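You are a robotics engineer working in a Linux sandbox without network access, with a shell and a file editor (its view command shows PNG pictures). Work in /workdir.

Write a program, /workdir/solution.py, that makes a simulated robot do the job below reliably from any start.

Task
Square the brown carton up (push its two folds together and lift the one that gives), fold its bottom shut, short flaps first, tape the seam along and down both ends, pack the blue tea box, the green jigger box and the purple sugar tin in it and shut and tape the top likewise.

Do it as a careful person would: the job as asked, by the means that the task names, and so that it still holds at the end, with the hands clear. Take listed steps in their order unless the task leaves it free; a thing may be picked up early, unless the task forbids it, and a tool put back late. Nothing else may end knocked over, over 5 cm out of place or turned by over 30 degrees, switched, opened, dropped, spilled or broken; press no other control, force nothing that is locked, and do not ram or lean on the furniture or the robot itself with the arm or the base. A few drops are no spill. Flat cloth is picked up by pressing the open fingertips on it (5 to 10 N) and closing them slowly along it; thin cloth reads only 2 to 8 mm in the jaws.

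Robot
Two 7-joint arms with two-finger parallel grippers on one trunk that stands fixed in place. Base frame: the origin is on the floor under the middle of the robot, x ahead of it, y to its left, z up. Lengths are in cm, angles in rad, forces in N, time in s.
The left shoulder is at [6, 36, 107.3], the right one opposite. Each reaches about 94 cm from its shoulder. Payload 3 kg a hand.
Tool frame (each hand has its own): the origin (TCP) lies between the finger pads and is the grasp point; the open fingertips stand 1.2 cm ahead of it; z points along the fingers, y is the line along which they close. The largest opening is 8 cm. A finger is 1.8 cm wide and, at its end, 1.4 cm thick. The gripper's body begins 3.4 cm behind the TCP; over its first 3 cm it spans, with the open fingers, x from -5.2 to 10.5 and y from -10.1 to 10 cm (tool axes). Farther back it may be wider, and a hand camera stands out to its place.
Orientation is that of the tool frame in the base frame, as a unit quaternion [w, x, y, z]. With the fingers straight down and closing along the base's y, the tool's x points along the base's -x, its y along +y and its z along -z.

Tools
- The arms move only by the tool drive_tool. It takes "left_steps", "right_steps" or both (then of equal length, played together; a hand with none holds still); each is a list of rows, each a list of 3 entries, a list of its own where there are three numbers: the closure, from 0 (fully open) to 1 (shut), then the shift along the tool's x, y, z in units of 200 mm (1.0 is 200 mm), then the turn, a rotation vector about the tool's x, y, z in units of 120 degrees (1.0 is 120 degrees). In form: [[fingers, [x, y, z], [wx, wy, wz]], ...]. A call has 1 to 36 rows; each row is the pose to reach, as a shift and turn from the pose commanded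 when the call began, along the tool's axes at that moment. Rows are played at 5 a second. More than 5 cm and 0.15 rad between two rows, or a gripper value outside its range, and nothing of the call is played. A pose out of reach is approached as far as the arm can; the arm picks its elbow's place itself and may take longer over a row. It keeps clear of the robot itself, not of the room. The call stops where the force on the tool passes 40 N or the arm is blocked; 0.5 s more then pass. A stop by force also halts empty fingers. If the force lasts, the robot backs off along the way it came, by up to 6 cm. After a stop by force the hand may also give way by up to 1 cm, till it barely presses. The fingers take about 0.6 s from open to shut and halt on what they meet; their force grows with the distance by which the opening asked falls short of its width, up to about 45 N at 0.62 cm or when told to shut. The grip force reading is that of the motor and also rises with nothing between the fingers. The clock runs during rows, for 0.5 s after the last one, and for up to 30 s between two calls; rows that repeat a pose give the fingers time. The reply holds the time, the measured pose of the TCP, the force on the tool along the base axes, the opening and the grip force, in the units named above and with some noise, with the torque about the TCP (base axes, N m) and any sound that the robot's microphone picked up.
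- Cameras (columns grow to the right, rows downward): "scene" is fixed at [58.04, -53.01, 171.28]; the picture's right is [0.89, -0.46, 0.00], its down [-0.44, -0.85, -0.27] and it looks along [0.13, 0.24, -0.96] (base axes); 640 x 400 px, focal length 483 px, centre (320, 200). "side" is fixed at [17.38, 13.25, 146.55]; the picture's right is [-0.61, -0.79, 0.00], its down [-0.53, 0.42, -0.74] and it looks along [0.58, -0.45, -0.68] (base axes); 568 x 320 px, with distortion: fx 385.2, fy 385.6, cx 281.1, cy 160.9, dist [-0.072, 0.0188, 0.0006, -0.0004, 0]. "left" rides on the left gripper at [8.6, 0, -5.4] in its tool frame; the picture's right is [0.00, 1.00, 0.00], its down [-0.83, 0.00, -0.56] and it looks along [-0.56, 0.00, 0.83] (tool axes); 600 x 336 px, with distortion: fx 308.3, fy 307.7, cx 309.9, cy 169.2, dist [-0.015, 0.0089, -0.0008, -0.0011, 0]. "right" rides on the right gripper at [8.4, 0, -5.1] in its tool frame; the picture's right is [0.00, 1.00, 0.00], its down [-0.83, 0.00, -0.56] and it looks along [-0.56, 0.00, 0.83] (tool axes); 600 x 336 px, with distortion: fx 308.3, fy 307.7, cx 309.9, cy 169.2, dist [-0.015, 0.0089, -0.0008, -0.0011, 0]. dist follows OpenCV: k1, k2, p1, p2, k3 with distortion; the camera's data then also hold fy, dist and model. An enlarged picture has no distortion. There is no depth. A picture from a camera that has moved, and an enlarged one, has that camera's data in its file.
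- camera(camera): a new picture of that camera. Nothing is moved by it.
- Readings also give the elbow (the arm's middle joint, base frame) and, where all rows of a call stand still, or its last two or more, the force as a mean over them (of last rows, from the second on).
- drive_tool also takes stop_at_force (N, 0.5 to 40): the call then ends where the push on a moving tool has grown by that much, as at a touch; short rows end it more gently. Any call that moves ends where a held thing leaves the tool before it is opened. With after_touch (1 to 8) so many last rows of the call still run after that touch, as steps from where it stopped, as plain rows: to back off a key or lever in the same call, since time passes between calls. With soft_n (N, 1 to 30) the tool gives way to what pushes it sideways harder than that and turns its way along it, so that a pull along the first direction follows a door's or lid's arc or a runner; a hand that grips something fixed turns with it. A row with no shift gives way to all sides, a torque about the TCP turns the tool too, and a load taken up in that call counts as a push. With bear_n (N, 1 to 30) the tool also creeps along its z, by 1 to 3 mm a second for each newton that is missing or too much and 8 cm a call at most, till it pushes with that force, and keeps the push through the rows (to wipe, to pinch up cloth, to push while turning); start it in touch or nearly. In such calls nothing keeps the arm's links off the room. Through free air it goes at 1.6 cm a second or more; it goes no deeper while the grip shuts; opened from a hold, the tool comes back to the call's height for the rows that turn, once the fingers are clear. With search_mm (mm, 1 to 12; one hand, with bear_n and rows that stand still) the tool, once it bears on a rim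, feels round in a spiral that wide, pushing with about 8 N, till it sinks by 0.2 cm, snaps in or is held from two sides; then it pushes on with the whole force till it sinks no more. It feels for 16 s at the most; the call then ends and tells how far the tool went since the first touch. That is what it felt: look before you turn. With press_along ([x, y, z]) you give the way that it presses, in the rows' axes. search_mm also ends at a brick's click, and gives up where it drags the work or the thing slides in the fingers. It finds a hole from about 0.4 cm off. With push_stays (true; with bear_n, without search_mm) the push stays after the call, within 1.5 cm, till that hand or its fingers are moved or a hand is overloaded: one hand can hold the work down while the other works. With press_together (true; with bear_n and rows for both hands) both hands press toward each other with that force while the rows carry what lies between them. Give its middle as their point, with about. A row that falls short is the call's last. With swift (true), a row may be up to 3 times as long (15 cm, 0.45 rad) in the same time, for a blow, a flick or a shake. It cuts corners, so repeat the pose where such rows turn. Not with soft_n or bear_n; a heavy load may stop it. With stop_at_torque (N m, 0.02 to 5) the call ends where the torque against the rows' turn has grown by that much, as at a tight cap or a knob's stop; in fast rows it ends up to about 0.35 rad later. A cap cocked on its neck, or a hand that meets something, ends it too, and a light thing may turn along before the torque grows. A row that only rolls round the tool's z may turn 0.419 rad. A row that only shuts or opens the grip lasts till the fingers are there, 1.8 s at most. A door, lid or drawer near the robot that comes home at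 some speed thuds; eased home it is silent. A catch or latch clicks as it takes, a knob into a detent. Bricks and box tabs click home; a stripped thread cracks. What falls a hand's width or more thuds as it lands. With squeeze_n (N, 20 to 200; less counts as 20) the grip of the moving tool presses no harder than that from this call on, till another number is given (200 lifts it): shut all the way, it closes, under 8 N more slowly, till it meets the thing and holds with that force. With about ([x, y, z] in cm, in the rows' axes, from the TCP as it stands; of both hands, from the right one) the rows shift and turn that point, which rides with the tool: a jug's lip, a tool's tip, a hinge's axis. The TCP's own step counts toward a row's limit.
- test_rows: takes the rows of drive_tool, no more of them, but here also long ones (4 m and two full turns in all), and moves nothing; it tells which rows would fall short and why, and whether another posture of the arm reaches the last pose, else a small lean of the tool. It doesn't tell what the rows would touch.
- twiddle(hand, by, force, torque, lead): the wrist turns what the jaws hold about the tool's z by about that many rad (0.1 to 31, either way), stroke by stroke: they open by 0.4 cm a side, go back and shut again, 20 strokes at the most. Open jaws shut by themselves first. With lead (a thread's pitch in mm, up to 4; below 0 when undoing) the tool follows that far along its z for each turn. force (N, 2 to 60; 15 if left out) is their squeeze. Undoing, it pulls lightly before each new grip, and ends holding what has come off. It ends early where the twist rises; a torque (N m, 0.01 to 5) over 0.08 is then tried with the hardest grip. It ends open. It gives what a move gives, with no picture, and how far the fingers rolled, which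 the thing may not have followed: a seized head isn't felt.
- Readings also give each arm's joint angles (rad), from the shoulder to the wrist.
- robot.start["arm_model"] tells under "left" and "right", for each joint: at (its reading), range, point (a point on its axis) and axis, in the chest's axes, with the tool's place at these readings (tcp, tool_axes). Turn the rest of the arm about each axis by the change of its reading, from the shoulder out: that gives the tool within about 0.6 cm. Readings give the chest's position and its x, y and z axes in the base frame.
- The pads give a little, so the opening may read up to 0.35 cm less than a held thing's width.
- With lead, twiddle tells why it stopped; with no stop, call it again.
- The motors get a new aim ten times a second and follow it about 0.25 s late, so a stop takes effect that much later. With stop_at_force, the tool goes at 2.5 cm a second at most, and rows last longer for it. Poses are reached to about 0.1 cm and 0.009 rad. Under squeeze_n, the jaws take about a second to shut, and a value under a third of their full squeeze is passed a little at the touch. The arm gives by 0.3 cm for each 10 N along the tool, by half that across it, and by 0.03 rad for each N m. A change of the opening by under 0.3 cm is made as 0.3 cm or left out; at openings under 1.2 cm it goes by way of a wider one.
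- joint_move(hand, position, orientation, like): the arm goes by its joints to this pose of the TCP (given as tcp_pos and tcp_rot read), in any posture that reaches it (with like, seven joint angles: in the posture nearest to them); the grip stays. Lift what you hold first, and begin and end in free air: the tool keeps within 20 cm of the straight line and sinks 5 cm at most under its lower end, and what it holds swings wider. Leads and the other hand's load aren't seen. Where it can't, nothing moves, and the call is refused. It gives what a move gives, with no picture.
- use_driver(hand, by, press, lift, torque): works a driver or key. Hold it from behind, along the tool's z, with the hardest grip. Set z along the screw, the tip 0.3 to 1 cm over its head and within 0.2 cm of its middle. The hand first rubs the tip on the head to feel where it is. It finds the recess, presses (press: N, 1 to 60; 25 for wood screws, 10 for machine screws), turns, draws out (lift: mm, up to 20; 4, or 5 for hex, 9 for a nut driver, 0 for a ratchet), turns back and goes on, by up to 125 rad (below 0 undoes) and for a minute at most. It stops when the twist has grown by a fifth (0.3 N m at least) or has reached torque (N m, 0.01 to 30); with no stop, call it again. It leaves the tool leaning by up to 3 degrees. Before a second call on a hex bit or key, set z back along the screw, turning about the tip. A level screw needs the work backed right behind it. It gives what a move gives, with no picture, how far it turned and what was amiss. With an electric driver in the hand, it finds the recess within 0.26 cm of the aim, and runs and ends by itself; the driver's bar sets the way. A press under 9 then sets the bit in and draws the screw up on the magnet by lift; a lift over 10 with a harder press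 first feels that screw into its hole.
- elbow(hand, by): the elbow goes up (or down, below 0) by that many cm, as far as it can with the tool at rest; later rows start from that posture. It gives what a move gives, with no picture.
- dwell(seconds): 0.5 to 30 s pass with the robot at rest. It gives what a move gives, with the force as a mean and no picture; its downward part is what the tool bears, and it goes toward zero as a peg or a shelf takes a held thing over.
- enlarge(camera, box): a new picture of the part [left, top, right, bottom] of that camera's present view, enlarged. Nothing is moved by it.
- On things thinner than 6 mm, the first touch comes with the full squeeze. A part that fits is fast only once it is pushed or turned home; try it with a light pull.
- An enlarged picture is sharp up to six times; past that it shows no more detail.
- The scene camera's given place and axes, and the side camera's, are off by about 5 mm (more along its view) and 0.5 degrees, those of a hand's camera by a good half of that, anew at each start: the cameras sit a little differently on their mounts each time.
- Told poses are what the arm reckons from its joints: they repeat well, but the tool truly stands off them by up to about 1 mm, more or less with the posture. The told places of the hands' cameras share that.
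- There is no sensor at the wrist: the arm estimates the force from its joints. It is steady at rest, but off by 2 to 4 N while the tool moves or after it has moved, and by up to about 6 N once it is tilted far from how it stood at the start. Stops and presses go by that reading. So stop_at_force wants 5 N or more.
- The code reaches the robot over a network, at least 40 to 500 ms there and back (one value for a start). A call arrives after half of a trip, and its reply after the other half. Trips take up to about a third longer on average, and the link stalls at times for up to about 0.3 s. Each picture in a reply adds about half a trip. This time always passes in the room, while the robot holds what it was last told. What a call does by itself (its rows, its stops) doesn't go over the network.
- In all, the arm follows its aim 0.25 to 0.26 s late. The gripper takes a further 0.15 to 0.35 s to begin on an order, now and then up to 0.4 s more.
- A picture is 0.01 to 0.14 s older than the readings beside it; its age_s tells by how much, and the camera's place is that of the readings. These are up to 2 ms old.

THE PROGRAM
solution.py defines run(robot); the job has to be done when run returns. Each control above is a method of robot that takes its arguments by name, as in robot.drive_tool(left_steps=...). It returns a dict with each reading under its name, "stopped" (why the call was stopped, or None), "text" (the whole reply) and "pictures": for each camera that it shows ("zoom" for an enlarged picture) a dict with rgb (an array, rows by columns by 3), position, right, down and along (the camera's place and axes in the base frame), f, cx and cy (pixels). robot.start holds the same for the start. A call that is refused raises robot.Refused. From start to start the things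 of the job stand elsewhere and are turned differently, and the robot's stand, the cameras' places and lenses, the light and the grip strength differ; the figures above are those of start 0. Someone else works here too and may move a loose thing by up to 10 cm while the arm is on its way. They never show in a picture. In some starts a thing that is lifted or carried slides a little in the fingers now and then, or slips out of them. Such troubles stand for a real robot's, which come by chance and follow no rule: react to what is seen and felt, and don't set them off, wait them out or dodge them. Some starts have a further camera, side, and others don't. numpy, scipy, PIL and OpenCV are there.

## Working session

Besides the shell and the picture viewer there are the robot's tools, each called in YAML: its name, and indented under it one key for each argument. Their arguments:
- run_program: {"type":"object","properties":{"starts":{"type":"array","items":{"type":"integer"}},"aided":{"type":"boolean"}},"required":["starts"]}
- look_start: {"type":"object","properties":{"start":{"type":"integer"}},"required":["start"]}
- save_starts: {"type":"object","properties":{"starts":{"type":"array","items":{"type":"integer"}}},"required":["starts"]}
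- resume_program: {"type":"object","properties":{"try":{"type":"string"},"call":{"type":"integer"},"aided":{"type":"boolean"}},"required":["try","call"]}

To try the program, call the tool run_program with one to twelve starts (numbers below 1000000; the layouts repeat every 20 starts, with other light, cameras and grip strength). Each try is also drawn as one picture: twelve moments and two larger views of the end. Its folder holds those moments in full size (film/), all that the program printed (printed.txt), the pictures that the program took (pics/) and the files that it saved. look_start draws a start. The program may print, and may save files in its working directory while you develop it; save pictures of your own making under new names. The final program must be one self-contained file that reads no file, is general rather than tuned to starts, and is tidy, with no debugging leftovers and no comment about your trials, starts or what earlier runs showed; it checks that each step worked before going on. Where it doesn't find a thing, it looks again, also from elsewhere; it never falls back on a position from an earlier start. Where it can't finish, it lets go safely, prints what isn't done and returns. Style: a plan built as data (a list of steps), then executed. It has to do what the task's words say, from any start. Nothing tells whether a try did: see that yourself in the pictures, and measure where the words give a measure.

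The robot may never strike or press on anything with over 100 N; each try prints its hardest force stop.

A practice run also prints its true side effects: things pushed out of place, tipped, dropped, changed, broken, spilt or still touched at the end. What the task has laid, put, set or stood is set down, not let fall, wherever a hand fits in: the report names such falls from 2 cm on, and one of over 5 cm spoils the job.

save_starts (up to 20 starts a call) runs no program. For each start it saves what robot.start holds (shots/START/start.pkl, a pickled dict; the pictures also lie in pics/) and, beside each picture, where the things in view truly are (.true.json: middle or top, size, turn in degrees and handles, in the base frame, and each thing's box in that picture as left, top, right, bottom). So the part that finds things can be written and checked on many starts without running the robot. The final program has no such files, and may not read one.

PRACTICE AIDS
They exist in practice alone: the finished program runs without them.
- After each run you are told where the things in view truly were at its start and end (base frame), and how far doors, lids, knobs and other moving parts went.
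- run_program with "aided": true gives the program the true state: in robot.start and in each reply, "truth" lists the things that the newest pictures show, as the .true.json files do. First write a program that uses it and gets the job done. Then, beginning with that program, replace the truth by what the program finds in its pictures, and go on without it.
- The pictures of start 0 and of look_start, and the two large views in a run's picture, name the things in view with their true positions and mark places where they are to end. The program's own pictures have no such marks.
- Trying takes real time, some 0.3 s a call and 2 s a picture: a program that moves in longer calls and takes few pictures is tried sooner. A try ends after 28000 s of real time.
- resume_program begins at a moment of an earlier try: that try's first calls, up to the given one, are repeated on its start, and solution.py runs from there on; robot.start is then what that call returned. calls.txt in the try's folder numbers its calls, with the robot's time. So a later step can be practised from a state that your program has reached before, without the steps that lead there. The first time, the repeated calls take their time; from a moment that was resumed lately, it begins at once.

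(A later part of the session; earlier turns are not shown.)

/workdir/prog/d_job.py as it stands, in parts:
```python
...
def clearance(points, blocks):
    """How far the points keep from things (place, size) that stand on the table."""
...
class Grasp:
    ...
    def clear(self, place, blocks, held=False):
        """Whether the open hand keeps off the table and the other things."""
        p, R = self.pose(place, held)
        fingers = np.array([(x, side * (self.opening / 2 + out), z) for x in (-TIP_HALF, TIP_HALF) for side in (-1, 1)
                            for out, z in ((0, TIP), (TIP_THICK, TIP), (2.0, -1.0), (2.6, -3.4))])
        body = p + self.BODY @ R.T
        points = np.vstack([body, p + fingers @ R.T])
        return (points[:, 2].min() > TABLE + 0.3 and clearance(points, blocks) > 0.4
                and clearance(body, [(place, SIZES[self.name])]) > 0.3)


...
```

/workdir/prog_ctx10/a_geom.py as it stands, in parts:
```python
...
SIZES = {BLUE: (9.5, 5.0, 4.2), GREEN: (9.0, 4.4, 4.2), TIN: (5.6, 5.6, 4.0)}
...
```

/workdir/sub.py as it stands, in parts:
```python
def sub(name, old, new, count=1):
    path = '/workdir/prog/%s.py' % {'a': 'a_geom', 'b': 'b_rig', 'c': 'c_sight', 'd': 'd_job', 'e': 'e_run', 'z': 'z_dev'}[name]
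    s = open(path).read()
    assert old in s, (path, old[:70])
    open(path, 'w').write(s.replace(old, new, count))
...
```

```bash
cd /workdir && cat prog/c_sight.py
```

```text
# ---------------------------------------------------------------- shapes, each a list of convex solids

def block(place, xs, ys, zs):
    return np.array([place.at(*corner) for corner in itertools.product(xs, ys, zs)])


def drum(place, x, y, radius, zs):
    return np.array([place.at(x + radius * cosd(a), y + radius * sind(a), z) for a in range(0, 360, 20) for z in zs])


def item_shape(name, place):
    length, width, height = SIZES[name]
    if name == TIN:
        return [drum(place, 0, 0, width / 2 - 0.2, (0, height))]
    return [block(place, (-length / 2, length / 2), (-width / 2, width / 2), (0, height))]


ORIGIN = Place(0, 0, 0)
GUN_HANDLE = block(ORIGIN, (-14.8, -2.4), (-2.65, -0.8), (1.3, 4.25)) - ORIGIN.c
GUN_HUB = drum(ORIGIN, *GUN_ROLL[:2], 3.45, (5.1,)) - ORIGIN.c
GUN_TAPE = drum(ORIGIN, *GUN_ROLL[:2], 5.2, (0.6, 5.1)) - ORIGIN.c
GUN_PLATE = np.array([(-4, 1.9, 0), (6, 1.9, 0), (14.2, -5.6, 0), (-3.8, -3.3, 0)])

# The ways in which the tape gun can lie: rolled about its handle, its nose raised, its middle this high.
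# On its back it rests on the round of its roll, at any pitch.
PLATE_DOWN, PLATE_UP, ON_BACK, ON_ROLLER = 0, 180, -90, 90
LIES = [(PLATE_DOWN, 0, 2.8), (PLATE_UP, 0, 2.7), (ON_ROLLER, 6.5, 4.6)]
LIES += [(ON_BACK, pitch, 5.35 - 3.75 * sind(pitch) + 0.9 * cosd(pitch)) for pitch in (21.5, 0, -17, -33, -48.5)]


class Gun:
    """The tape gun on the table."""

    def __init__(self, place, lie=LIES[0]):
        self.place, self.lie = place, lie
        self.side, self.pitch, height = lie
        self.middle = place.at(z=height)
        self.axes = rot(Z, place.yaw) @ rot(Y, -self.pitch) @ rot(X, self.side)

    def at(self, points):
        return self.middle + (points - GUN_MIDDLE) @ self.axes.T

    def shifted(self, *move):
        return Gun(self.place.shifted(*move), self.lie)

    def near(self, other, cm, degrees):
        return self.side == other.side and self.place.near(other.place, cm, degrees)

    def parts(self, eye):
        """The handle, the hub's face and the roll as seen from there, and the side plate if it hides them."""
        behind = (eye - self.middle) @ self.axes[:, 2] < -GUN_MIDDLE[2]
        parts = (GUN_HANDLE, GUN_HUB * (1, 1, 0.1), GUN_TAPE, GUN_PLATE) if behind else (GUN_HANDLE, GUN_HUB, GUN_TAPE)
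        return [self.at(part) for part in parts]


class Lying(collections.namedtuple('Lying', 'opened')):
    """The carton on a long wall, its other walls opened by this angle."""

    def shape(self, place):
        x, z = SHORT_PANEL * cosd(self.opened), SHORT_PANEL * sind(self.opened)
        ends = LONG_PANEL / 2 + 0.25
        return [np.array([place.at(side * ends + up * x, y, 0.1 + up * (z + 0.4))
                          for side in (-1, 1) for up in (0, 1) for y in (-11.6, 11.6)])]


class Standing(collections.namedtuple('Standing', 'top short long')):
    """The carton on end: its height, and the angles of its upper flaps, two of each kind."""

    def with_flap(self, pair, which, angle):
        angles = list(getattr(self, pair))
        angles[which] = angle
        return self._replace(**{pair: tuple(angles)})

    def shape(self, place):
        xs, ys, foot = (-LONG_PANEL / 2, LONG_PANEL / 2), (-SHORT_PANEL / 2, SHORT_PANEL / 2), self.top - TOP_UP
        solids = [block(place, xs, ys, (0,))] if foot == 0 else []
        for inset, zs in [(0, (foot, self.top - 0.4))] + ([(0.4, (0, foot))] if foot else []):
            solids += [block(place, (side * HALF_LENGTH,), (ys[0] + inset, ys[1] - inset), zs) for side in (-1, 1)]
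            solids += [block(place, (xs[0] + inset, xs[1] - inset), (side * HALF_WIDTH,), zs) for side in (-1, 1)]
        for pair, half in (('short', ys[1] - 0.4), ('long', xs[1] - 0.4)):
            flaps = Flaps(place, self.top, pair)
            for side, angle in zip((-1, 1), getattr(self, pair)):
                hinge, along, _ = flaps.axes(side, angle)
                solids.append(np.array([hinge + along * r + np.cross(flaps.across, Z) * s
                                        for r in (0, FLAP_LENGTH) for s in (-half, half)]))
        return solids


FLAT, TUBE = Lying(2), Lying(90)


def robot_shape(rig, camera):
    """Generous hulls of what may stand between this camera and the table."""
    ball = np.array([unit(d) for d in itertools.product((-1, 0, 1), repeat=3) if any(d)])
    solids = []
    for hand in HANDS:
        p, R = rig.pose(hand)
        half = rig.width(hand) / 2
        parts = [[(x, side * (half + out), z) for x in (-1.3, 1.3) for out, z in ((-0.3, 1.5), (1.8, 1.5), (-0.3, -1.2), (1, -3.4), (4.5, -3.4))]
                 for side in (-1, 1)]
        if hand != camera:
            parts += [list(itertools.product((-4.5, 4.5), (-11.5, 11.5), (-11.5, -2.8))),
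                      list(itertools.product((-7.5, 11.5), (-3.2, 3.2), (-10, -2.8)))]
            joints = rig.arm[hand].forward(rig.joints(hand))[2]
            chain = [(joints[1], 10), (joints[3], 11), (joints[5], 12), (p - R[:, 2] * 24, 7.5), (p - R[:, 2] * 14, 7)]
            solids += [np.vstack([a + ball * ra, b + ball * rb]) for (a, ra), (b, rb) in zip(chain, chain[1:])]
        solids += [p + np.array(part) @ R.T for part in parts]
    return solids


# ---------------------------------------------------------------- seeing

# Colours as directions from white in the plane of log(red / green) and log(blue / green):
# from and to which angle, and how far from white.
BROWN, TEAL, ORANGE = 'brown', 'teal', 'orange'
HUES = {BLUE: (84, 135, 0.22, 9), TIN: (42, 82, 0.25, 9), GREEN: (189, 245, 0.13, 9), TEAL: (155, 191, 0.22, 9),
        BROWN: (285, 320, 0.2, 0.62), ORANGE: (278, 312, 0.62, 9)}


class Picture:
    """One picture, freed of lens distortion and colour cast, with the part that the robot hides.
    A camera's white is taken from its first view of the table."""

    def __init__(self, data, covers, white):
        self.position = np.array(data['position'], float)
        self.axes = np.array([data['right'], data['down'], data['along']], float)
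        self.focal, self.centre = vec(data['f'], data.get('fy', data['f'])), vec(data['cx'], data['cy']) - 0.5
        rgb = np.asarray(data['rgb'], np.float32)
        if data.get('dist') is not None:
            lens = np.array([[self.focal[0], 0, self.centre[0]], [0, self.focal[1], self.centre[1]], [0, 0, 1]])
            rgb = cv2.undistort(rgb, lens, np.asarray(data['dist'], float))
        self.size = rgb.shape[:2]
        self.free = ~self.draw(covers)
        rgb = cv2.GaussianBlur(rgb, (0, 0), 1.0)
        logs = np.log(rgb + 6)
        self.light, tint = logs[..., 1], logs[..., ::2] - logs[..., 1:2]
        self.bright, self.white = np.percentile(self.light, 90), white
        if white is None:
            pale = self.free & self.on_table() & (self.light > self.bright - 0.6)
            pale &= (np.abs(tint).max(axis=2) < 0.22) & (rgb.max(axis=2) < 248)
            self.white = np.median(tint[pale], axis=0) if pale.mean() > 0.03 else None
        tint = (tint - (0 if self.white is None else self.white)) * (rgb.min(axis=2, keepdims=True) < 235)
        self.hue, self.chroma = np.degrees(np.arctan2(tint[..., 1], tint[..., 0])) % 360, np.linalg.norm(tint, axis=2)

    def project(self, points):
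        seen = (points - self.position) @ self.axes.T
        return seen[..., :2] / np.maximum(seen[..., 2:], 1e-3) * self.focal + self.centre

    def draw(self, solids):
        """Which pixels these solids cover."""
        mask = np.zeros(self.size, np.uint8)
        for points in solids:
            depth = (points - self.position) @ self.axes[2] - 1.0
            ahead = depth > 0
            if not ahead.all():
                share = depth[ahead, None] / (depth[ahead, None] - depth[~ahead])
                cuts = points[ahead, None] + share[..., None] * (points[~ahead] - points[ahead, None])
                points = np.vstack([points[ahead], cuts.reshape(-1, 3)])
            if len(points) > 2:
                cv2.fillConvexPoly(mask, cv2.convexHull(np.round(self.project(points) * 16).astype(np.int32)), 1, shift=4)
        return mask.view(bool)

    def on_table(self, edge=50):
        return self.draw([block(ORIGIN, (edge + 0.7, 93), (-80, 19), (0,))])

    def grey(self):
        """The white table, in light or shade, and the wall."""
        return self.free & (self.chroma < 0.14) & (self.light > self.bright - 1.4)

    def colour(self, name):
        first, last, low, high = HUES[name]
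        return self.free & (self.hue > first) & (self.hue < last) & (self.chroma > low) & (self.chroma < high)

    def sample(self, image, points):
        """The image's values at a grid of points; 0 outside the picture."""
        where = np.clip(self.project(points), -9, 9999).astype(np.float32)
        return cv2.remap(image.astype(np.float32), where, None, cv2.INTER_LINEAR)


def ground(xs, ys, height):
    return np.stack(np.meshgrid(xs, ys, [TABLE + height], indexing='ij'), axis=-1)[:, :, 0]


class Evidence:
    """For each pixel of some pictures, whether it speaks for a thing (1), against it (-1) or says nothing (0)."""

    def __init__(self, pictures, votes, near=None):
        """Given the thing's place, each pixel counts by the area that it shows there."""
        self.pictures = pictures
        self.votes = [cv2.GaussianBlur(votes(picture).astype(np.float32), (0, 0), 1.0) for picture in pictures]
        self.weights = [(np.linalg.norm(near.at(z=8) - picture.position) / picture.focal[0] * 5) ** 2 if near else 1.0
                        for picture in pictures]

    def score(self, solids):
        return sum(weight * float(votes[picture.draw(solids)].sum())
                   for picture, votes, weight in zip(self.pictures, self.votes, self.weights))

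    def agreement(self, solids):
        """How well the shape fits, from -1 to 1."""
        counts = [np.abs(votes[picture.draw(solids)]).sum() for picture, votes in zip(self.pictures, self.votes)]
        return self.score(solids) / max(1, np.dot(counts, self.weights))

    def told(self, solids):
        """The largest share of the shape that any one picture tells about."""
        return max(np.abs(votes[picture.draw(solids)]).sum()
                   / max(1, cv2.contourArea(cv2.convexHull(picture.project(np.vstack(solids)).astype(np.float32))))
                   for picture, votes in zip(self.pictures, self.votes))

    def fit(self, shape, starts, step=1.0, turn=4.0):
        """The place near the best of the starts at which the shape fits best."""
        best, place = max(((self.score(shape(start)), start) for start in starts), key=lambda pair: pair[0])
        while step > 0.04:
            moves = [(step, 0, 0), (-step, 0, 0), (0, step, 0), (0, -step, 0)]
            moves += [(0, y * step / 2, s * turn) for s in (-1, 1) for y in (0, -1, 1)] if turn else []
            score, moved = max(((self.score(shape(p)), p) for p in (place.shifted(*move) for move in moves)), key=lambda pair: pair[0])
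            if score > best:
                best, place = score, moved
            else:
                step, turn = step / 2, turn / 2
        return place

    def patch(self, inner, outer, height):
        """The spot on the table with most of the colour within the inner radius and least out to the outer one."""
        xs, ys = np.arange(44, 100, 0.5), np.arange(-85, 46, 0.5)
        seen = np.max([picture.sample(votes > 0.3, ground(xs, ys, height)) for picture, votes in zip(self.pictures, self.votes)], axis=0)
        radius = np.hypot(*np.mgrid[-2 * outer:2 * outer + 1, -2 * outer:2 * outer + 1]) / 2
        weights = np.where(radius < inner, 1 - 0.3 * radius / inner, -1.0 * (radius <= outer))
        fits = cv2.filter2D(seen, -1, weights, borderType=cv2.BORDER_CONSTANT)
        i, j = np.unravel_index((fits - 1e6 * (ys > 36)).argmax(), fits.shape)
        return xs[i], ys[j]


class GunEvidence(Evidence):
    """What speaks for the tape gun: teal where its handle and hub would show, and tape where its roll would."""

    def __init__(self, pictures):
        super().__init__(pictures, lambda picture: picture.colour(TEAL) * 2.0 - picture.free)
        self.tape = Evidence(pictures, lambda picture: (picture.colour(ORANGE) | picture.colour(BROWN)) * 2.0 - picture.free)

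    def tally(self, gun):
        """For each picture the votes on the handle, the hub and the roll."""
        for picture, teal, tape in zip(self.pictures, self.votes, self.tape.votes):
            handle, hub, roll, *plate = gun.parts(picture.position)
            shown = ~picture.draw(plate)
            handle, hub = picture.draw([handle]) & shown, picture.draw([hub]) & shown
            yield teal[handle], teal[hub], tape[picture.draw([roll]) & shown & ~hub & ~handle]

    def score(self, gun):
        return sum(float(handle.sum() + hub.sum() + 0.5 * roll.sum()) for handle, hub, roll in self.tally(gun))

    def agreement(self, gun):
        counts = sum(np.abs(handle).sum() + np.abs(hub).sum() + 0.5 * np.abs(roll).sum() for handle, hub, roll in self.tally(gun))
        return self.score(gun) / (counts + 100)

    def told(self, gun):
        return min(Evidence.told(self, [gun.at(part)]) for part in (GUN_HANDLE, GUN_TAPE))

    def refined(self, gun):
        return self.fit(lambda moved: moved, [gun])

    def best(self, lie, spot):
        """The best fit of a gun that lies this way, with one of its teal parts at the spot."""
        parts = Gun(ORIGIN, lie).at(np.array([GUN_ROLL, GUN_GRASP, GUN_BUTT, (GUN_GRASP + GUN_BUTT) / 2]))
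        starts = [Gun(Place(*spot, yaw).shifted(-x, -y), lie) for yaw in range(-180, 180, 12) for x, y, _ in parts]
        return max(map(self.refined, sorted(starts, key=self.score)[-2:]), key=self.score)


class Sight:
    """Finds the things. A finder takes pictures and gives a place, or None if they don't show the thing well enough."""

    GUN_LOOKOUT = vec(58, -60, 108)
    LOOKOUTS = (('left', vec(56, 8, 106)), ('right', vec(58, -30, 106)), ('right', GUN_LOOKOUT),
                ('left', vec(70, 5, 108)), ('left', vec(60, 25, 106)), ('right', vec(72, -35, 108)))

    def __init__(self, rig):
        self.rig = rig
        self.white = dict.fromkeys(('scene', 'side', *HANDS))
        self.edge, self.pictures = 50.0, []

    def look(self):
        """New pictures; a camera that turns out not to be there is forgotten."""
        self.pictures = []
        for camera in list(self.white):
            try:
                data = self.rig.robot.camera(camera=camera)['pictures'][camera]
            except self.rig.robot.Refused:
                del self.white[camera]
                continue
            self.pictures.append(Picture(data, robot_shape(self.rig, camera), self.white[camera]))
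            self.white[camera] = self.pictures[-1].white
        return self.pictures

    def gun_seat(self):
        """How the held gun sits, in the right hand's camera: how far the roller stands out along the fingers,
        by the handle's width at two places, and how far the roll has moved away, by how little of it shows."""
        data = self.rig.robot.camera(camera='right')['pictures']['right']
        picture, (p, R) = Picture(data, [], self.white['right']), self.rig.pose('right')
        teal, rows = (picture.hue > 140) & (picture.hue < 205) & (picture.chroma > 0.2), np.arange(20, 230)
        rays = picture.axes[2] + np.outer((rows - picture.centre[1]) / picture.focal[1], picture.axes[1])
        depths = picture.focal[0] * HANDLE_WIDTH / np.maximum(teal[rows].sum(axis=1), 1)
        points = (picture.position + rays * depths[:, None] - p) @ R
        (x0, _, z0), (x1, _, z1) = np.median(points[:70], axis=0), np.median(points[-70:], axis=0)
        aside = z0 + (z1 - z0) / (x1 - x0) * (GUN_GRASP[0] - GUN_ROLLER[0] - x0)
        seat = vec(aside, -math.sqrt(picture.colour(ORANGE)[255:, 370:490].sum()) / 16)
        DEBUG.append(('seat', seat))
        return seat

    def search(self, what, finder, *arguments):
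        """Looks with all cameras, then with the hands at rest, then from other places."""
        found = finder(self.look(), *arguments)
        for hand, p in ((None, None), *self.LOOKOUTS):
            if found is not None:
                return found
            self.rig.rest([h for h in HANDS if h != hand])
            if hand:
                self.rig.rise([hand], 27)
                self.rig.travel({hand: (p, upright(180))})
            found = finder(self.look(), *arguments)
        need(found is not None, 'the %s is not to be seen' % what)
        return found

    def table_edge(self, pictures):
        """The x at which the white table begins."""
        xs, ys = np.arange(44, 70, 0.25), np.arange(-70, 18.0)
        points = ground(xs, ys, 0)
        free = sum(picture.sample(picture.free, points).sum(axis=1) for picture in pictures)
        white = sum(picture.sample(picture.grey() & (picture.light > picture.bright - 0.7), points).sum(axis=1) for picture in pictures)
        share = white / np.maximum(free, 1)
        rise = [share[i:i + 8].mean() - share[i - 8:i].mean() for i in range(8, len(xs) - 8)]
        return float(xs[8 + np.argmax(rise)]) if max(rise) > 0.25 else None

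    def item(self, pictures, name, near=None):
        evidence = Evidence(pictures, lambda picture: picture.colour(name) * 1.5 - picture.free * 0.5)
        x, y = evidence.patch(6, 9, 3)
        starts = [Place(x + dx, y + dy, yaw) for yaw in range(0, 1 if name == TIN else 180, 15)
                  for dx in (-1.5, 0, 1.5) for dy in (-1.5, 0, 1.5)]
        place = evidence.fit(lambda p: item_shape(name, p), starts + ([near] if near else []), turn=0 if name == TIN else 8)
        fits, told = evidence.agreement(item_shape(name, place)), evidence.told(item_shape(name, place))
        around = evidence.agreement([drum(place, 0, 0, SIZES[name][0], (0, 4))])
        DEBUG.append((name, fits, told, around))
        if fits < 0.4 or told < 0.35 or around > fits - 0.3:
            return None
        if near:
            return Place(*place.c[:2], near.yaw + (0 if name == TIN else wrap(place.yaw - near.yaw, 180)))
        return place

    def gun(self, pictures, near=None):
        """The tape gun, whichever way it lies."""
        evidence = GunEvidence(pictures)
        fits = [evidence.refined(near)] if near else []
        if not near or not fits[0].near(near, 2, 10) or evidence.agreement(fits[0]) < 0.75:
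            spot = evidence.patch(4, 4, 4.5)
            fits = sorted(fits + [evidence.best(lie, spot) for lie in LIES], key=evidence.score)
        gun = fits[-1]
        rival = max([0] + [evidence.score(fit) for fit in fits if fit.side != gun.side])
        DEBUG.append(('gun', evidence.agreement(gun), evidence.told(gun), rival / (abs(evidence.score(gun)) + 1), gun.side, gun.pitch))
        expected = near and gun.near(near, 2, 10) and evidence.told(gun) > 0.2
        plain = evidence.told(gun) > 0.7 and rival < 0.75 * evidence.score(gun)
        return gun if evidence.agreement(gun) > 0.35 and (expected or plain) else None

    def board(self, pictures, near=None):
        """Off the white table, brown may be the wooden floor, which is a little redder than the carton."""
        def votes(picture):
            counts = picture.on_table(self.edge) | (picture.hue < 309) & bool(near)
            return ((picture.colour(BROWN) | picture.colour(ORANGE)) & counts) * 1.0 - picture.grey()
        return Evidence(pictures, votes, near)

    def flat(self, pictures, near=None):
        """The flat carton. The slits between its upper flaps tell at which end the fold gives."""
        evidence = self.board(pictures)
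        x, y = evidence.patch(14, 14, 0.5)
        starts = [Place(x + dx, y + dy, yaw) for yaw in range(-180, 0, 15) for dx in (-3, 0, 3) for dy in (-3, 0, 3)]
        starts += [near.shifted(SHORT_PANEL / 2)] if near else []
        middle = evidence.fit(lambda p: FLAT.shape(p.shifted(-SHORT_PANEL / 2)), starts, step=2)
        shape = FLAT.shape(middle.shifted(-SHORT_PANEL / 2))
        fits, told = evidence.agreement(shape), evidence.told(shape)
        slits = self.slit(pictures, middle) - self.slit(pictures, middle.shifted(turn=180))
        DEBUG.append(('flat', fits, told, slits))
        if near and abs(near.ex @ middle.ex) > 0.7:
            slits = near.ex @ middle.ex
        if fits < 0.82 or told < 0.3 or abs(slits) < 0.1:
            return None
        return middle.shifted(turn=0 if slits > 0 else 180).shifted(-SHORT_PANEL / 2)

    def slit(self, pictures, middle):
        """How dark the slits are where they would be."""
        x, depths = (SHORT_PANEL - LONG_PANEL) / 2, [0.0]
        for picture, side in itertools.product(pictures, (-1, 1)):
            points = np.array([[middle.at(x + dx, side * y, 0.9) for y in np.arange(6, 10.5, 0.3)] for dx in np.arange(-2.4, 2.5, 0.15)])
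            if picture.sample(picture.free, points).min() > 0.9:
                profile = np.median(picture.sample(picture.light, points), axis=1)
                depths.append(max(min(profile[i - 6], profile[i + 6]) - profile[i] for i in range(8, 25)))
        return max(depths)

    def carton(self, pictures, form, near):
        """The carton, which should have this form and stand about there.
        The hands place it more exactly than the cameras see it, so a small difference counts little."""
        if form == FLAT:
            return self.flat(pictures, near)
        evidence = self.board(pictures, near)
        place = evidence.fit(form.shape, [near])
        if evidence.agreement(form.shape(place)) < 0.88 or not place.near(near, 1.5, 6):
            starts = [near.shifted(x, y, turn) for x in range(-9, 10, 3) for y in range(-9, 10, 3) for turn in (-24, 0, 24)]
            place = evidence.fit(form.shape, starts + [place], step=2, turn=8)
        if isinstance(form, Standing) and evidence.agreement(form.shape(place)) < 0.86:
            form, place = max((self.fit_flaps(evidence, form, start) for start in (near, place)),
                              key=lambda fit: evidence.score(fit[0].shape(fit[1])))
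        fits, told = evidence.agreement(form.shape(place)), evidence.told(form.shape(place))
        DEBUG.append(('carton', fits, told))
        if fits < 0.8 or told < 0.15:
            return None
        worse = 1 - evidence.score(form.shape(near)) / evidence.score(form.shape(place))
        return near.toward(place, np.interp(worse, (0.02, 0.07), (0.2, 1)))

    @staticmethod
    def fit_flaps(evidence, form, place):
        """The form and place that fit best if the flaps are not where they should be."""
        for _ in range(2):
            for pair, which in itertools.product(FLAPS, (0, 1)):
                forms = [form] + [form.with_flap(pair, which, angle) for angle in range(-80, 81, 20)]
                form = max(forms, key=lambda f: evidence.score(f.shape(place)))
            place = evidence.fit(form.shape, [place])
        return form, place

    def prefers(self, pictures, place, shape, other):
        """From -1 to 1, how much more the pictures speak for one shape of the carton than for another."""
        evidence = self.board(pictures, place)
        votes = [weight * votes * (picture.draw(shape) * 1.0 - picture.draw(other))
                 for picture, votes, weight in zip(pictures, evidence.votes, evidence.weights)]
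        told = sum(np.abs(v).sum() for v in votes)
        result = sum(v.sum() for v in votes) / (told + 200)
        DEBUG.append(('prefers', result, told))
        return result

    def inside(self, pictures, name, carton):
        """How many square cm of the thing are seen through the carton's opening."""
        points = np.array([[carton.at(x, y, TOP_UP) for x in np.arange(-9, 9.1, 0.5)] for y in np.arange(-6, 6.1, 0.5)])
        result = max(picture.sample(picture.colour(name), points).sum() / 4 for picture in pictures)
        DEBUG.append(('inside', result))
        return result

    def taped(self, pictures, carton, top):
        """True if a picture shows tape all along the seam, else None: it may be hidden or glare."""
        points = np.array([[carton.at(x, y, top) for y in np.arange(-1.5, 1.6, 0.5)] for x in np.arange(-8.5, 8.6, 0.5)])
        shares = [(picture.sample(picture.colour(ORANGE), points).mean(axis=1) > 0.5).mean() for picture in pictures]
        DEBUG.append(('taped', shares))
        return max(shares) > 0.85 or None


DEBUG = []
```

```bash
cd /workdir && cat prog/e_run.py prog/z_dev.py mc.py dry.py sub.py
```

```text
def attempt(job, words, action, *arguments):
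    """Tries a step a few times, letting go and standing back after each failure."""
    for _ in range(4):
        try:
            action(job, *arguments)
            return True
        except job.failures as trouble:
            print('%s: %s' % (words, trouble))
        try:
            job.let_go()
        except job.failures as trouble:
            print('letting go: %s' % trouble)
    return False


def run(robot):
    job = Job(robot)
    for number, step in enumerate(PLAN):
        if not attempt(job, *step):
            print('Not done: %s.' % '; '.join(words for words, *_ in PLAN[number:]))
            return
    print('The carton is packed and taped shut.')


class Counted:
    def __init__(self, robot, n):
        self.robot, self.n, self.start, self.Refused, self.truth = robot, n, robot.start, robot.Refused, {}
    def __getattr__(self, name):
        def call(**kw):
            self.n += 1
            r = getattr(self.robot, name)(**kw)
            if name == 'camera':
                if kw['camera'] == 'scene': self.truth = {}
                self.truth.update({t['name']: t for t in r.get('truth') or []})
            if name in ('drive_tool', 'joint_move'):
                with open('log.txt', 'a') as f:
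                    import sys, json
                    fr, where = sys._getframe(1), []
                    while fr: where.append(fr.f_code.co_name); fr = fr.f_back
                    f.write(json.dumps({'n': self.n, 'where': [w for w in where[::-1] if w not in ('run', '<module>', 'play', 'attempt', 'traced', 'go', 'both') and w[0] != '_' and w != 'run_path'], 'hands': [h for h in HANDS if h + '_steps' in kw or kw.get('hand') == h], 'heard': r.get('heard'), 'stopped': r['stopped'], 'clock': r.get('clock'),
                                        **{k: v for k, v in r.items() if k.startswith(HANDS)}}) + '\n')
            return r
        return call


def view_pose(target, az, el, dist):
    R = upright(az + 180, el - 56)
    return target - (heading(az) * cosd(el) - Z * sind(el)) * dist - R @ vec(8.5, 0, -5.2), R


def inspect(job):
    rig, c = job.rig, job.carton
    rig.rest()
    for h, t, az, el, d in (('left', c.at(-9.85, 0, job.top - 4), c.yaw - 15, 33, 25), ('right', c.at(9.85, 0, job.top - 4), c.yaw + 125, 48, 25)):
        try:
            p, R = view_pose(t, az, el, d)
            rig.travel({h: rig.above(h, p, R, job.top + 12)}, 0); rig.go(h, p, R)
            rig.robot.enlarge(camera=h, box=[160, 60, 460, 280])
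            rig.rest()
        except Trouble as e: print('inspect', e)
    print('carton', *np.round(c.c[:2], 2), round(c.yaw, 1))


def drops(job, robot, count):
    rig = job.rig; rng = np.random.default_rng(int(abs(job.carton.c[0]) * 1000))
    for i in range(count):
        try:
            job.take_gun(); way = job.gun_way(job.gun); kind = rng.choice(['down', 'down', 'far', 'back']); k = rng.uniform(0, 1)
            mix = lambda a, b, k: (a[0] + (b[0] - a[0]) * k, a[1] @ spin(rotvec_of(a[1].T @ b[1]) * k))
            a, b = {'down': (way[-1], way[-2]), 'far': (way[-1], job.roller(16, 1, 5)), 'back': (job.roller(-14, 6, 5), way[-1])}[kind]
            if kind == 'far': k *= 0.6
            if kind == 'back': rig.play({'right': [a]}); k = 0.4 + 0.6 * k
            rig.play({'right': [mix(a, b, max(0, k - .15)), (*mix(a, b, k), 0.3), (*mix(a, b, min(1, k + .15)), 0.3)]}, step=2.5)
            note('DROP', kind, round(k, 2), 'call', robot.n); rig.rest()
        except Trouble as e: note('  drop trouble', repr(e))
        def traced(job):
            try: job.put_gun_back()
            except Exception as e:
                import traceback; note('  TROUBLE', robot.n, repr(e), [f.name for f in traceback.extract_tb(e.__traceback__)][1:]); raise
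        if not attempt(job, 'recover', traced): print('drop', i, 'not recovered'); return
    print('all drops recovered')


def note(*a):
    with open('sight.txt', 'a') as f: print(*a, file=f)


def spy(robot, name):
    plain = getattr(Sight, name)
    def finder(self, pictures, *a):
        import time
        DEBUG.clear(); t0 = time.process_time(); p = plain(self, pictures, *a); T = robot.truth; t = None
        near = a[-1] if a and isinstance(a[-1], Place) else None
        if name == 'carton' and a[0] == FLAT: return p
        key = a[0] if name == 'item' else 'teal tape gun' if name == 'gun' else 'brown carton'
        found, lie = p, ''
        if name == 'gun':
            near = a[-1] and a[-1].place
            if p: p, lie = p.place, p.side
        if name in ('item', 'gun', 'flat', 'carton') and key in T:
            t = Place(*T[key]['centre'][:2], T[key]['yaw'])
            if name == 'carton' and isinstance(a[0], Standing): t = t.shifted(0, 6.67 if T[key]['centre'][2] > 83 else -6.67)
        err = lambda q: '%+.1f %+.1f %+.0f' % (*(q.c - t.c)[:2], wrap(q.yaw - t.yaw, 180))
        dbg = ' '.join('%.2f' % v for d in DEBUG for x in d[1:] for v in np.ravel(x))
        flaps = ' '.join('%s=%.0f' % (''.join(w[0] for w in n[13:].split()), v['now']) for n, v in sorted(T.items()) if 'now' in v) if name == 'carton' else ''
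        note('  #%d' % robot.n, name, a[0][:5] if name in ('item', 'inside') else lie, p if name in ('item', 'gun', 'flat', 'carton', 'table_edge') else '', '[%s]' % dbg,
             ('err ' + err(p)) if t and p else ('true %s' % t) if t else '', ('reck ' + err(near)) if t and near else '', flaps, '%.1fs' % (time.process_time() - t0))
        return found
    setattr(Sight, name, finder)


def run(robot):
    import json, traceback
    robot = Counted(robot, STATE['call'] if STATE else 0)
    for name in ('item', 'gun', 'flat', 'carton', 'prefers', 'inside', 'taped', 'table_edge'): spy(robot, name)
    seat0 = Sight.gun_seat
    def seat(s): v = seat0(s); note('  #%d seat' % robot.n, np.round(v, 2)); return v
    Sight.gun_seat = seat
    job = Job(robot)
    P = lambda p: p and [*p.c[:2], p.yaw]
    Q = lambda p: p and Place(*p)
    if STATE:
        job.items = {n: Q(p) for n, p in STATE['items'].items()}
        job.carton, job.gun, job.gun_home = Q(STATE['carton']), STATE['gun'] and Gun(Q(STATE['gun'])), STATE['home'] and Gun(Q(STATE['home']))
        job.gun_tilt = STATE.get('tilt', 0)
        job.form = eval(STATE['form'])
        if STATE['aim']: job.rig.closure = STATE['closure']; job.rig.aim = {h: (np.array(p), np.array(R)) for h, (p, R) in STATE['aim'].items()}
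        job.bench = Bench(STATE['edge']); job.sight.edge = STATE['edge']
        job.sight.white = {k: v and np.array(v) for k, v in STATE['white'].items()}
    for k, (words, action, *args) in enumerate(PLAN):
        if k < FIRST: continue
        with open('states.txt', 'a') as f:
            f.write(json.dumps({'step': k, 'call': robot.n, 'items': {n: P(p) for n, p in job.items.items()}, 'carton': P(job.carton), 'gun': P(job.gun and job.gun.place), 'home': P(job.gun_home and job.gun_home.place), 'form': repr(job.form), 'tilt': job.gun_tilt, 'edge': job.sight.edge,
                                'white': {c: v if v is None else np.array(v, float).tolist() for c, v in job.sight.white.items()}, 'closure': job.rig.closure, 'aim': {h: [p.tolist(), R.tolist()] for h, (p, R) in job.rig.aim.items()}}) + '\n')
        if k > LAST: break
        note('%d %s (call %d, t=%.0f)' % (k, words, robot.n, job.rig.reply.get('clock', 0)))
        def traced(job, *args):
            try: action(job, *args)
            except Exception as e:
                tb = [f.name for f in traceback.extract_tb(e.__traceback__)][1:]
                print('step', k, 'call', robot.n, tb[-4:]); note('  TROUBLE', robot.n, repr(e), tb)
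                if not RETRY: raise SystemError(repr(e))
                raise
        try:
            if not attempt(job, words, traced, *args): print('GAVE UP at', k); break
        except Exception as e:
            print('FAILED', k, traceback.format_exc()[-500:] if RETRY else e); break
    else:
        print('ALL DONE t=%.0f' % job.rig.reply['clock'])
    if DROPS: drops(job, robot, DROPS)
    if INSPECT and isinstance(job.form, Standing): inspect(job)
"""mc.py SEED0 SEED1 [layouts..] [t]: Monte-Carlo dry run of setting aside and packing"""
import sys, traceback
args, sys.argv = sys.argv[1:], ['x'] + (['t'] if 't' in sys.argv else [])
import dry
from dry import *
nums = [int(a) for a in args if a.isdigit()]
class S(FakeSight):
    def item(s, P, name, near=None):
        t = TRUE[name]; p = Place(*(t.c[:2] + bias + rng.normal(0, .25, 2)), t.yaw + rng.normal(0, 2))
        return Place(*p.c[:2], near.yaw + (0 if name == TIN else wrap(p.yaw - near.yaw, 180))) if near else p
G['Sight'] = S
take1, set1, hover0 = Job.take, Job.set_down, Job.hover
def set_down(s, place):
    name = s.held.name; set1(s, place); TRUE[name] = Place(*(place.c[:2] + rng.normal(0, .25, 2)), place.yaw + rng.normal(0, 2)); MOVES[0] += 1
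def take(s, name, *a):
    TAKES[0] += 1
    if TAKES[0] == when:
        for _ in range(50):
            d = heading(rng.uniform(0, 360)) * rng.uniform(3, 10); t = TRUE[name]; p = Place(*(t.c + d)[:2], t.yaw + rng.uniform(-25, 25)); l, w, _ = SIZES[name]
            out = np.array([p.at(x * l, y * w, 1) for x in np.linspace(-.5, .5, 5) for y in (-.5, 0, .5)])
            if clearance(out, s.blocks(name)) > 1 and s.bench.edge + 4 < p.c[0] < 90 and p.c[1] < 34: TRUE[name] = p; break
    return take1(s, name, *a)
Job.take, Job.set_down = take, set_down
def again(job, action, *a):
    for i in range(3):
        try: return action(job, *a)
        except Trouble:
            if i == 2: raise
            job.let_go()
bad = n = 0; counts = []
for seed in range(nums[0], nums[1]):
    for k in nums[2:] or range(20):
        rng = np.random.default_rng(seed * 100 + k); dry.k = k; dry.T = T = lay.truth(k)
        TRUE = {name: Place(*T[name]['centre'][:2], 0 if name == TIN else T[name]['yaw']) for name in SIZES}
        bias, when, MOVES, TAKES = rng.normal(0, .3, 2), rng.integers(1, 8), [0], [0]
        r = Fake(k); job = Job(r); n += 1; e = ''
        try:
            job.survey(); again(job, Job.make_room); counts.append(MOVES[0])
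            job.carton, job.form = job.bench.packing, Standing(TOP_UP, (-64, -64), (-78, -78)); job.rig.rest()
            for _, action, *a in PLAN[13:16]: again(job, action, *a)
        except Trouble as t: e = '%s %s' % (t, [f.name for f in traceback.extract_tb(t.__traceback__)][1:5])
        if e or r.worst[0] > .5 or MOVES[0] > 5:
            bad += 1; print(seed, k, 'when', when, 'moves', MOVES[0], e, r.worst[:3] if r.worst[0] > .5 else '', {n[:4]: p for n, p in job.items.items()} if e else '', flush=True)
print(bad, 'of', n, 'moves', np.bincount(counts))
"""kinematic dry run: python3 dry.py starts..."""
import sys, pickle, copy, time
import lay
G = {}
for n in ('a_geom', 'b_rig', 'c_sight', 'd_job'): exec(compile(open('/workdir/prog/%s.py' % n).read(), n, 'exec'), G)
globals().update({k: v for k, v in G.items() if not k.startswith('__')})
SOFT = ("do not shut", 'fingers', 'press on', 'between', 'tape', 'does not go')
def soft_need(c, msg):
    if not c and not any(w in msg for w in SOFT): raise Trouble(msg)
G['need'] = soft_need
BOXES = [((-3.2, 3.2), (-10, 10), (-9.5, -3.4)), ((6.7, 10.5), (-2.1, 2.1), (-7.5, -3.4)), ((-6.5, -3.2), (-2.1, 2.1), (-9, -4.5)), ((-4.5, 4.5), (-4.5, 4.5), (-25, -9.5))]
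PTS = np.array([(x, y, z) for bx, by, bz in BOXES for x in np.linspace(*bx, 3) for y in np.linspace(*by, 5) for z in np.linspace(*bz, 4)])
def boxdist(P):
    return min(np.linalg.norm(np.maximum(np.abs(P - np.mean(b, 1)) - np.diff(b, axis=1)[:, 0] / 2, 0), axis=1).min() for b in BOXES)
class Fake:
    class Refused(Exception): pass
    def __init__(s, k):
        s.start = pickle.load(open('/workdir/shots/%d/start.pkl' % k, 'rb')); s.r = dict(s.start); s.r['stopped'] = None
        chest = np.array(s.start['chest position']); s.arm = {h: Arm(s.start['arm_model'][h], chest) for h in HANDS}
        s.q = {h: np.array(s.start[h + '_joint angles']) for h in HANDS}; s.cmd = {}
        for h in HANDS:
            w, x, y, z = s.start[h + '_tcp_rot']; s.cmd[h] = (np.array(s.start[h + '_tcp_pos']), Rotation.from_quat([x, y, z, w]).as_matrix())
        s.reset(); s.calls = s.rows = 0
    def reset(s): s.worst = (0,); s.gap = (99,); s.wr = (99,); s.low = (99,); s.margin = (9,); s.spare = (99,)
    def dwell(s, seconds): return s.r
    def elbow(s, hand, by):
        A = s.arm[hand]; q = s.q[hand]; p, R = s.cmd[hand]; z0 = A.forward(q)[2][3][2]; s.calls += 1
        for _ in range(80):
            now, _, P, ax = A.forward(q); n = np.linalg.svd(np.vstack([np.cross(ax, now - P).T / 30, ax.T]))[2][-1]
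            c = [A.solve(p, R, q + d * .04 * n, .03) for d in (1, -1)]; c = [(A.forward(k)[2][3][2] * np.sign(by), k) for k, m in c if m < .1]
            if not c: break
            z, k = max(c, key=lambda a: a[0])
            if z < P[3][2] * np.sign(by) + .005 or abs(P[3][2] - z0) > abs(by): break
            q = k
        s.q[hand] = q; s.r[hand + '_joint angles'] = q.tolist(); s.r[hand + '_elbow'] = A.forward(q)[2][3].tolist(); return s.r
    def drive_tool(s, **kw):
        s.calls += 1; base = dict(s.cmd); hs = [h for h in HANDS if h + '_steps' in kw]
        line = [f.f_lineno for f in frames() if f.f_code.co_filename == 'd_job'][0]
        for i in range(len(kw[hs[0] + '_steps'])):
            s.rows += 1
            for h in hs:
                g, d, w = kw[h + '_steps'][i]; p0, R0 = base[h]
                p, R = p0 + R0 @ np.array(d) * 20, R0 @ spin(np.array(w) * math.radians(120)); s.cmd[h] = (p, R); A = s.arm[h]
                s.q[h], m = A.solve(p, R, s.q[h], .03)
                if opt.get('rows') == str(i_step[0]): print('       ', h, np.round(p, 1), np.round(s.q[h], 2), round(m, 1), line)
                s.worst = max(s.worst, (round(float(m), 2), h, line, np.round(s.q[h], 2).tolist())); s.spare = min(s.spare, (round(float(A.spare(p, R)), 1), h, line))
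                mg = np.minimum(s.q[h] - A.low, A.high - s.q[h]); s.margin = min(s.margin, (round(float(mg.min()), 2), h, 'q%d' % (mg.argmin() + 1), line))
                s.low = min(s.low, (round(float((p + PTS @ R.T)[:, 2].min()) - 74, 1), h, line))
                x, y, z, w = Rotation.from_matrix(R).as_quat()
                s.r.update({h + '_tcp_pos': p.tolist(), h + '_tcp_rot': [w, x, y, z], h + '_joint angles': s.q[h].tolist(), h + '_width': 8 * (1 - g), h + '_elbow': A.forward(s.q[h])[2][3].tolist()})
            (pl, Rl), (pr, Rr) = s.cmd['left'], s.cmd['right']
            s.wr = min(s.wr, (round(float(np.linalg.norm(pl - 21 * Rl[:, 2] - pr + 21 * Rr[:, 2])), 1), line))
            if np.linalg.norm(pl - pr) < 45: s.gap = min(s.gap, (round(float(boxdist((pl + PTS @ Rl.T - pr) @ Rr)), 1), line))
        return s.r
def frames():
    f = sys._getframe()
    while f: yield f; f = f.f_back
class FakeSight(Sight):
    def look(s, *a): return []
    def item(s, P, name, near=None):
        if near: return near
        t = T[name]; return Place(*t['centre'][:2], 0 if name == TIN else t['yaw'])
    def gun(s, P, near=None): return NOW[0] or near or Gun(Place(*GUNS[k % 20], 10))
    def flat(s, P, near=None): return near or Place(*T['brown carton']['centre'][:2], T['brown carton']['yaw'])
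    def table_edge(s, P): return float(opt.get('edge', EDGE.get(k, 52.5)))
    def carton(s, P, form, near): return near
    def prefers(s, *a): return 1
    def taped(s, *a): return 1
    def gun_seat(s): return np.zeros(2)
    def inside(s, P, name, c): return 99 * (name in getattr(s, 'packed', ()))
GUNS = [(75,-70),(75,-65),(80,-70),(75,-60),(75,-65),(75,-60),(80,-60),(75,-65),(75,-65),(75,-70),(75,-65),(75,-60),(75,-60),(80,-60),(75,-70),(85,-60),(80,-60),(75,-60),(75,-60),(75,-60)]
EDGE = {2: 57, 6: 57.5, 13: 57.75, 15: 62.5, 16: 57.25}
G['Sight'] = FakeSight; Job.check_hold = lambda s: None; Job.holds_gun = lambda s: s.rig.closure['right'] == 1 and s.held is None
Job.squeeze = lambda s, free: 33 if s.rig.aim['right'][0][2] < 76 else 0
Rig.bear = lambda s, hands, *a, **k: dict.fromkeys(hands, 0.)
take0, set0 = Job.take, Job.set_down
def take(s, name, *a, **k):
    g = take0(s, name, *a, **k); 't' in sys.argv and print('     take', name, s.items[name], g.hand, 'turn', g.turn, 'skew', g.skew, 'pitch', g.pitch, 'roll', g.roll, 'back', g.back, end=' '); return g
def set_down(s, place): 't' in sys.argv and print('->', place); set0(s, place)
Job.take, Job.set_down = take, set_down
low0 = Job.lower_in
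def lower_in(s, g, along): low0(s, g, along); s.sight.packed = getattr(s.sight, 'packed', ()) + (g.name,)
Job.lower_in = lower_in
i_step = [0]; NOW = [None]
opt = dict(a.split('=') for a in sys.argv[1:] if '=' in a)
if 'top' in opt:
    init0 = Bench.__init__
    def init(s, edge):
        init0(s, edge); v = [float(a) for a in opt['top'].split(',')]; s.packing = Place(s.packing.c[0], v[1] if len(v) > 1 else s.packing.c[1], v[0])
    Bench.__init__ = init
if 'gun' in sys.argv:
    k = 0; n = bad = 0
    t0, s0 = Job.topple_gun, Job.swing_gun
    def topple(s): t0(s); g = s.gun; NOW[0] = Gun(Place(*(g.middle - g.axes[:, 2] * 7)[:2], g.place.yaw))
    def swing(s): s0(s); NOW[0] = Gun(Place(max(72, s.bench.edge + 12), -56, -60))
    p0 = Job.pull_gun
    def pull(s): p0(s); g = s.gun; d = s.rig.aim["right"][0] - g.at(GUN_ROLL) + s.carton.ey * 1.5; NOW[0] = Gun(Place(*(g.middle + d)[:2], g.place.yaw), g.lie)
    Job.topple_gun, Job.swing_gun, Job.pull_gun = topple, swing, pull
    for lie, (x, y), yaw in itertools.product(LIES[:4] + LIES[-1:], ((64, -40), (72, -52), (64, -64), (82, -40), (73, -26)), range(-170, 180, 60)):
        r = Fake(0); job = Job(r); job.bench = Bench(52); job.carton = job.bench.taping; job.form = Standing(BOTTOM_UP, SQUARE, SHUT); job.gun_home = Gun(Place(75, -65, 10)); job.clear_hands(); r.reset(); NOW[0] = Gun(Place(x, y, yaw), lie); n += 1
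        try: job.take_gun(); e = ''
        except Trouble as t: import traceback; e = '%s %s' % (t, [f.name for f in traceback.extract_tb(t.__traceback__)][3:6])
        if e or r.worst[0] > .3: bad += 1; print(lie[:2], x, y, yaw, e, r.worst if r.worst[0] > .3 else '')
    print(bad, 'of', n)
for k in [int(a) for a in sys.argv[1:] if a.isdigit()]:
    T = lay.truth(k); r = Fake(k); job = Job(r); print('START', k)
    for i, (words, action, *args) in enumerate(PLAN[:int(opt.get('last', 99)) + 1]):
        r.reset(); t = time.time(); i_step[0] = i
        if i == 2 and 'skip' in opt: pass
        try: action(job, *args)
        except Trouble as e: print('  TROUBLE', i, words, e); break
        F = lambda t: ' '.join(str(v)[:5] if isinstance(v, str) else str(v) for v in t)
        out = [('miss', r.worst, r.worst[0] > .15), ('gap', r.gap, r.gap[0] < .8), ('wrists', r.wr, r.wr[0] < 21.5), ('low', r.low, r.low[0] < .7 and i != 2), ('margin', r.margin, r.margin[0] < .1), ('spare', r.spare, r.spare[0] < .3)]
        out = ['%s %s' % (n, F(t)) for n, t, bad in out if bad or 'v' in sys.argv]
        if out: print('  %d %s:' % (i, words[:16]), ' | '.join(out))
        if r.worst[0] > 2: break
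    print('  calls', r.calls, 'rows', r.rows)
def sub(name, old, new, count=1):
    path = '/workdir/prog/%s.py' % {'a': 'a_geom', 'b': 'b_rig', 'c': 'c_sight', 'd': 'd_job', 'e': 'e_run', 'z': 'z_dev'}[name]
    s = open(path).read()
    assert old in s, (path, old[:70])
    open(path, 'w').write(s.replace(old, new, count))
def between(name, a, b, new):
    path = '/workdir/prog/%s.py' % {'a': 'a_geom', 'b': 'b_rig', 'c': 'c_sight', 'd': 'd_job', 'e': 'e_run', 'z': 'z_dev'}[name]
    s = open(path).read(); i = s.index(a); j = s.index(b, i)
    open(path, 'w').write(s[:i] + new + s[j:])
```

```bash
cd /workdir && python3 - <<'E'
from sub import *
sub('d', """                and clearance(body, [(place, SIZES[self.name])]) > 0.3)""", """                and (held or clearance(body, [(place, SIZES[self.name])]) > 0.3))""")
E
time python3 mc.py 0 8 15 t 2>&1 | cut -c1-230 | tail -70
```

```text
     take purple sugar tin (80.72, 13.27, -1.1 deg) left turn 0 skew 0 pitch 0 roll 0 back 0 -> (66.00, 25.00, 90.0 deg)
     take blue tea box (76.73, -6.33, -72.0 deg) left turn 180 skew 0 pitch -20 roll 0 back 0 -> (75.25, 25.00, -90.0 deg)
     take green jigger box (87.93, -6.33, 106.2 deg) right turn 0 skew -11 pitch 40 roll -17 back 0 -> (71.50, 0.00, 0.0 deg)
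     take green jigger box (68.61, 3.07, -15.5 deg) left turn 0 skew 0 pitch 0 roll 0 back 0 -> (84.50, 25.00, 90.0 deg)
     take blue tea box (74.54, 24.45, -87.2 deg) left turn 0 skew -11 pitch 0 roll 0 back 3 -> (75.25, 22.00, 90.0 deg)
     take blue tea box (74.93, 21.92, 88.9 deg) left turn 0 skew 0 pitch 24 roll 0 back 2.7      take green jigger box (84.08, 24.30, 84.2 deg) left turn 0 skew 0 pitch 0 roll 0 back 0.0      take purple sugar tin (66.20, 24.66, 9
     take blue tea box (69.29, -1.40, -79.5 deg) left turn 180 skew 0 pitch -20 roll 0 back 0 -> (75.25, 25.00, -90.0 deg)
     take green jigger box (88.68, -6.77, 107.0 deg) right turn 0 skew -22 pitch 30 roll -17 back 0 -> (71.50, 0.00, 0.0 deg)
     take green jigger box (71.59, 0.14, -0.5 deg) left turn 0 skew 0 pitch 0 roll 0 back 0 -> (84.50, 25.00, 90.0 deg)
     take blue tea box (75.43, 24.70, -87.7 deg) left turn 0 skew 0 pitch 24 roll 0 back 2.7      take green jigger box (84.93, 24.69, 91.6 deg) left turn 180 skew 0 pitch 8 roll 0 back 0.0      take purple sugar tin (66.36, 24.85
     take blue tea box (77.49, -6.06, -72.0 deg) left turn 180 skew 0 pitch -20 roll 0 back 0 -> (75.25, 25.00, -90.0 deg)
     take green jigger box (88.29, -6.07, 102.3 deg) right turn 0 skew -22 pitch 30 roll -17 back 0 -> (71.50, 0.00, 0.0 deg)
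     take green jigger box (75.40, 7.29, -16.2 deg) left turn 0 skew 0 pitch 0 roll 0 back 0 -> (84.50, 25.00, 90.0 deg)
     take blue tea box (75.71, 24.58, -93.0 deg) left turn 0 skew 0 pitch 24 roll 0 back 2.7      take green jigger box (84.51, 25.26, 91.7 deg) left turn 0 skew 0 pitch 0 roll 0 back 0.0      take purple sugar tin (65.93, 25.35, 
     take blue tea box (77.17, -6.25, -72.4 deg) left turn 180 skew 0 pitch -20 roll 0 back 0 -> (75.25, 25.00, -90.0 deg)
     take green jigger box (88.50, -6.05, 106.4 deg) right turn 0 skew -22 pitch 30 roll -17 back 0 -> (71.50, 0.00, 0.0 deg)
     take green jigger box (79.13, -4.84, 25.3 deg) left turn 0 skew 0 pitch 20 roll -9 back 0 -> (84.50, 25.00, 270.0 deg)
     take blue tea box (75.76, 25.33, -90.9 deg) left turn 0 skew 0 pitch 24 roll 0 back 2.7      take green jigger box (83.87, 25.00, 272.1 deg) left turn 0 skew 0 pitch 0 roll 0 back 0.0      take purple sugar tin (65.73, 25.00,
     take blue tea box (77.59, -5.71, -71.3 deg) left turn 180 skew 0 pitch -20 roll 0 back 0 -> (75.25, 25.00, -90.0 deg)
     take green jigger box (87.87, -5.31, 104.6 deg) right turn 0 skew -22 pitch 30 roll -17 back 0 -> (71.50, 0.00, 0.0 deg)
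     take green jigger box (68.28, 4.14, 12.3 deg) left turn 0 skew 0 pitch 0 roll 0 back 0 -> (84.50, 25.00, 90.0 deg)
     take green jigger box (84.72, 25.40, 89.8 deg) left turn 0 skew 0 pitch -10 roll 0 back -2 -> (84.50, 25.00, 90.0 deg)
     take blue tea box (75.47, 25.92, -84.6 deg) left turn 0 skew 0 pitch 24 roll 0 back 2.7      take green jigger box (84.54, 25.20, 87.6 deg) left turn 0 skew 0 pitch 0 roll -9 back 0 -> (75.25, 25.00, 90.0 deg)
     take green jigger box (75.08, 25.01, 85.8 deg) left turn 0 skew 0 pitch 0 roll 0 back 0.0      take purple sugar tin (66.11, 25.61, 90.0 deg) left turn 180 skew 0 pitch 0 roll 0 back 0.0 4 15 when 4 moves 6   
     take purple sugar tin (81.11, 12.75, -2.4 deg) left turn 0 skew 0 pitch 0 roll 0 back 0 -> (66.00, 25.00, 90.0 deg)
     take blue tea box (76.79, -5.87, -70.1 deg) left turn 180 skew 0 pitch -20 roll 0 back 0 -> (75.25, 25.00, -90.0 deg)
     take green jigger box (87.36, -6.83, 104.4 deg) right turn 0 skew -22 pitch 20 roll -17 back 0 -> (71.50, 0.00, 0.0 deg)
     take green jigger box (71.48, -0.65, 2.9 deg) left turn 0 skew 0 pitch 0 roll 0 back 0 -> (84.50, 25.00, 90.0 deg)
     take green jigger box (84.17, 24.25, 90.4 deg) left turn 0 skew 0 pitch 0 roll -9 back 0 -> (84.50, 25.00, 90.0 deg)
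     take blue tea box (76.42, 32.36, -71.5 deg) left turn 0 skew 0 pitch 24 roll 0 back 2.7      take green jigger box (83.98, 24.46, 93.4 deg) left turn 0 skew 0 pitch 0 roll 0 back 0.0      take purple sugar tin (65.35, 24.73, 
     take blue tea box (76.76, -5.42, -65.7 deg) left turn 180 skew 0 pitch -10 roll 0 back 0 -> (75.25, 25.00, -90.0 deg)
     take green jigger box (81.43, -4.82, 125.9 deg) left turn 180 skew 11 pitch 48 roll 17 back 3 -> (71.50, 0.00, -180.0 deg)
     take green jigger box (70.64, 0.73, -182.0 deg) left turn 0 skew 0 pitch 0 roll 0 back 0 -> (84.50, 25.00, 90.0 deg)
     take blue tea box (74.39, 25.77, -87.5 deg) left turn 0 skew 0 pitch 24 roll 0 back 2.7      take green jigger box (84.37, 25.95, 92.2 deg) left turn 0 skew 0 pitch 0 roll 0 back 0.0      take purple sugar tin (65.08, 26.04, 
     take blue tea box (76.86, -6.42, -73.4 deg) left turn 180 skew 0 pitch -20 roll 0 back 0 -> (75.25, 25.00, -90.0 deg)
     take green jigger box (88.06, -6.30, 105.1 deg) right turn 0 skew -22 pitch 20 roll -17 back 0 -> (71.50, 0.00, 0.0 deg)
     take green jigger box (71.92, 6.03, -3.7 deg) left turn 0 skew 0 pitch 0 roll 0 back 0 -> (84.50, 25.00, 90.0 deg)
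     take blue tea box (75.78, 25.31, -91.7 deg) left turn 0 skew 0 pitch 24 roll 0 back 2.7      take green jigger box (84.58, 25.00, 87.9 deg) left turn 0 skew 0 pitch 0 roll 0 back 0.0      take purple sugar tin (66.11, 24.75, 
real	0m14.101s
user	0m14.232s
sys	0m0.061s
```

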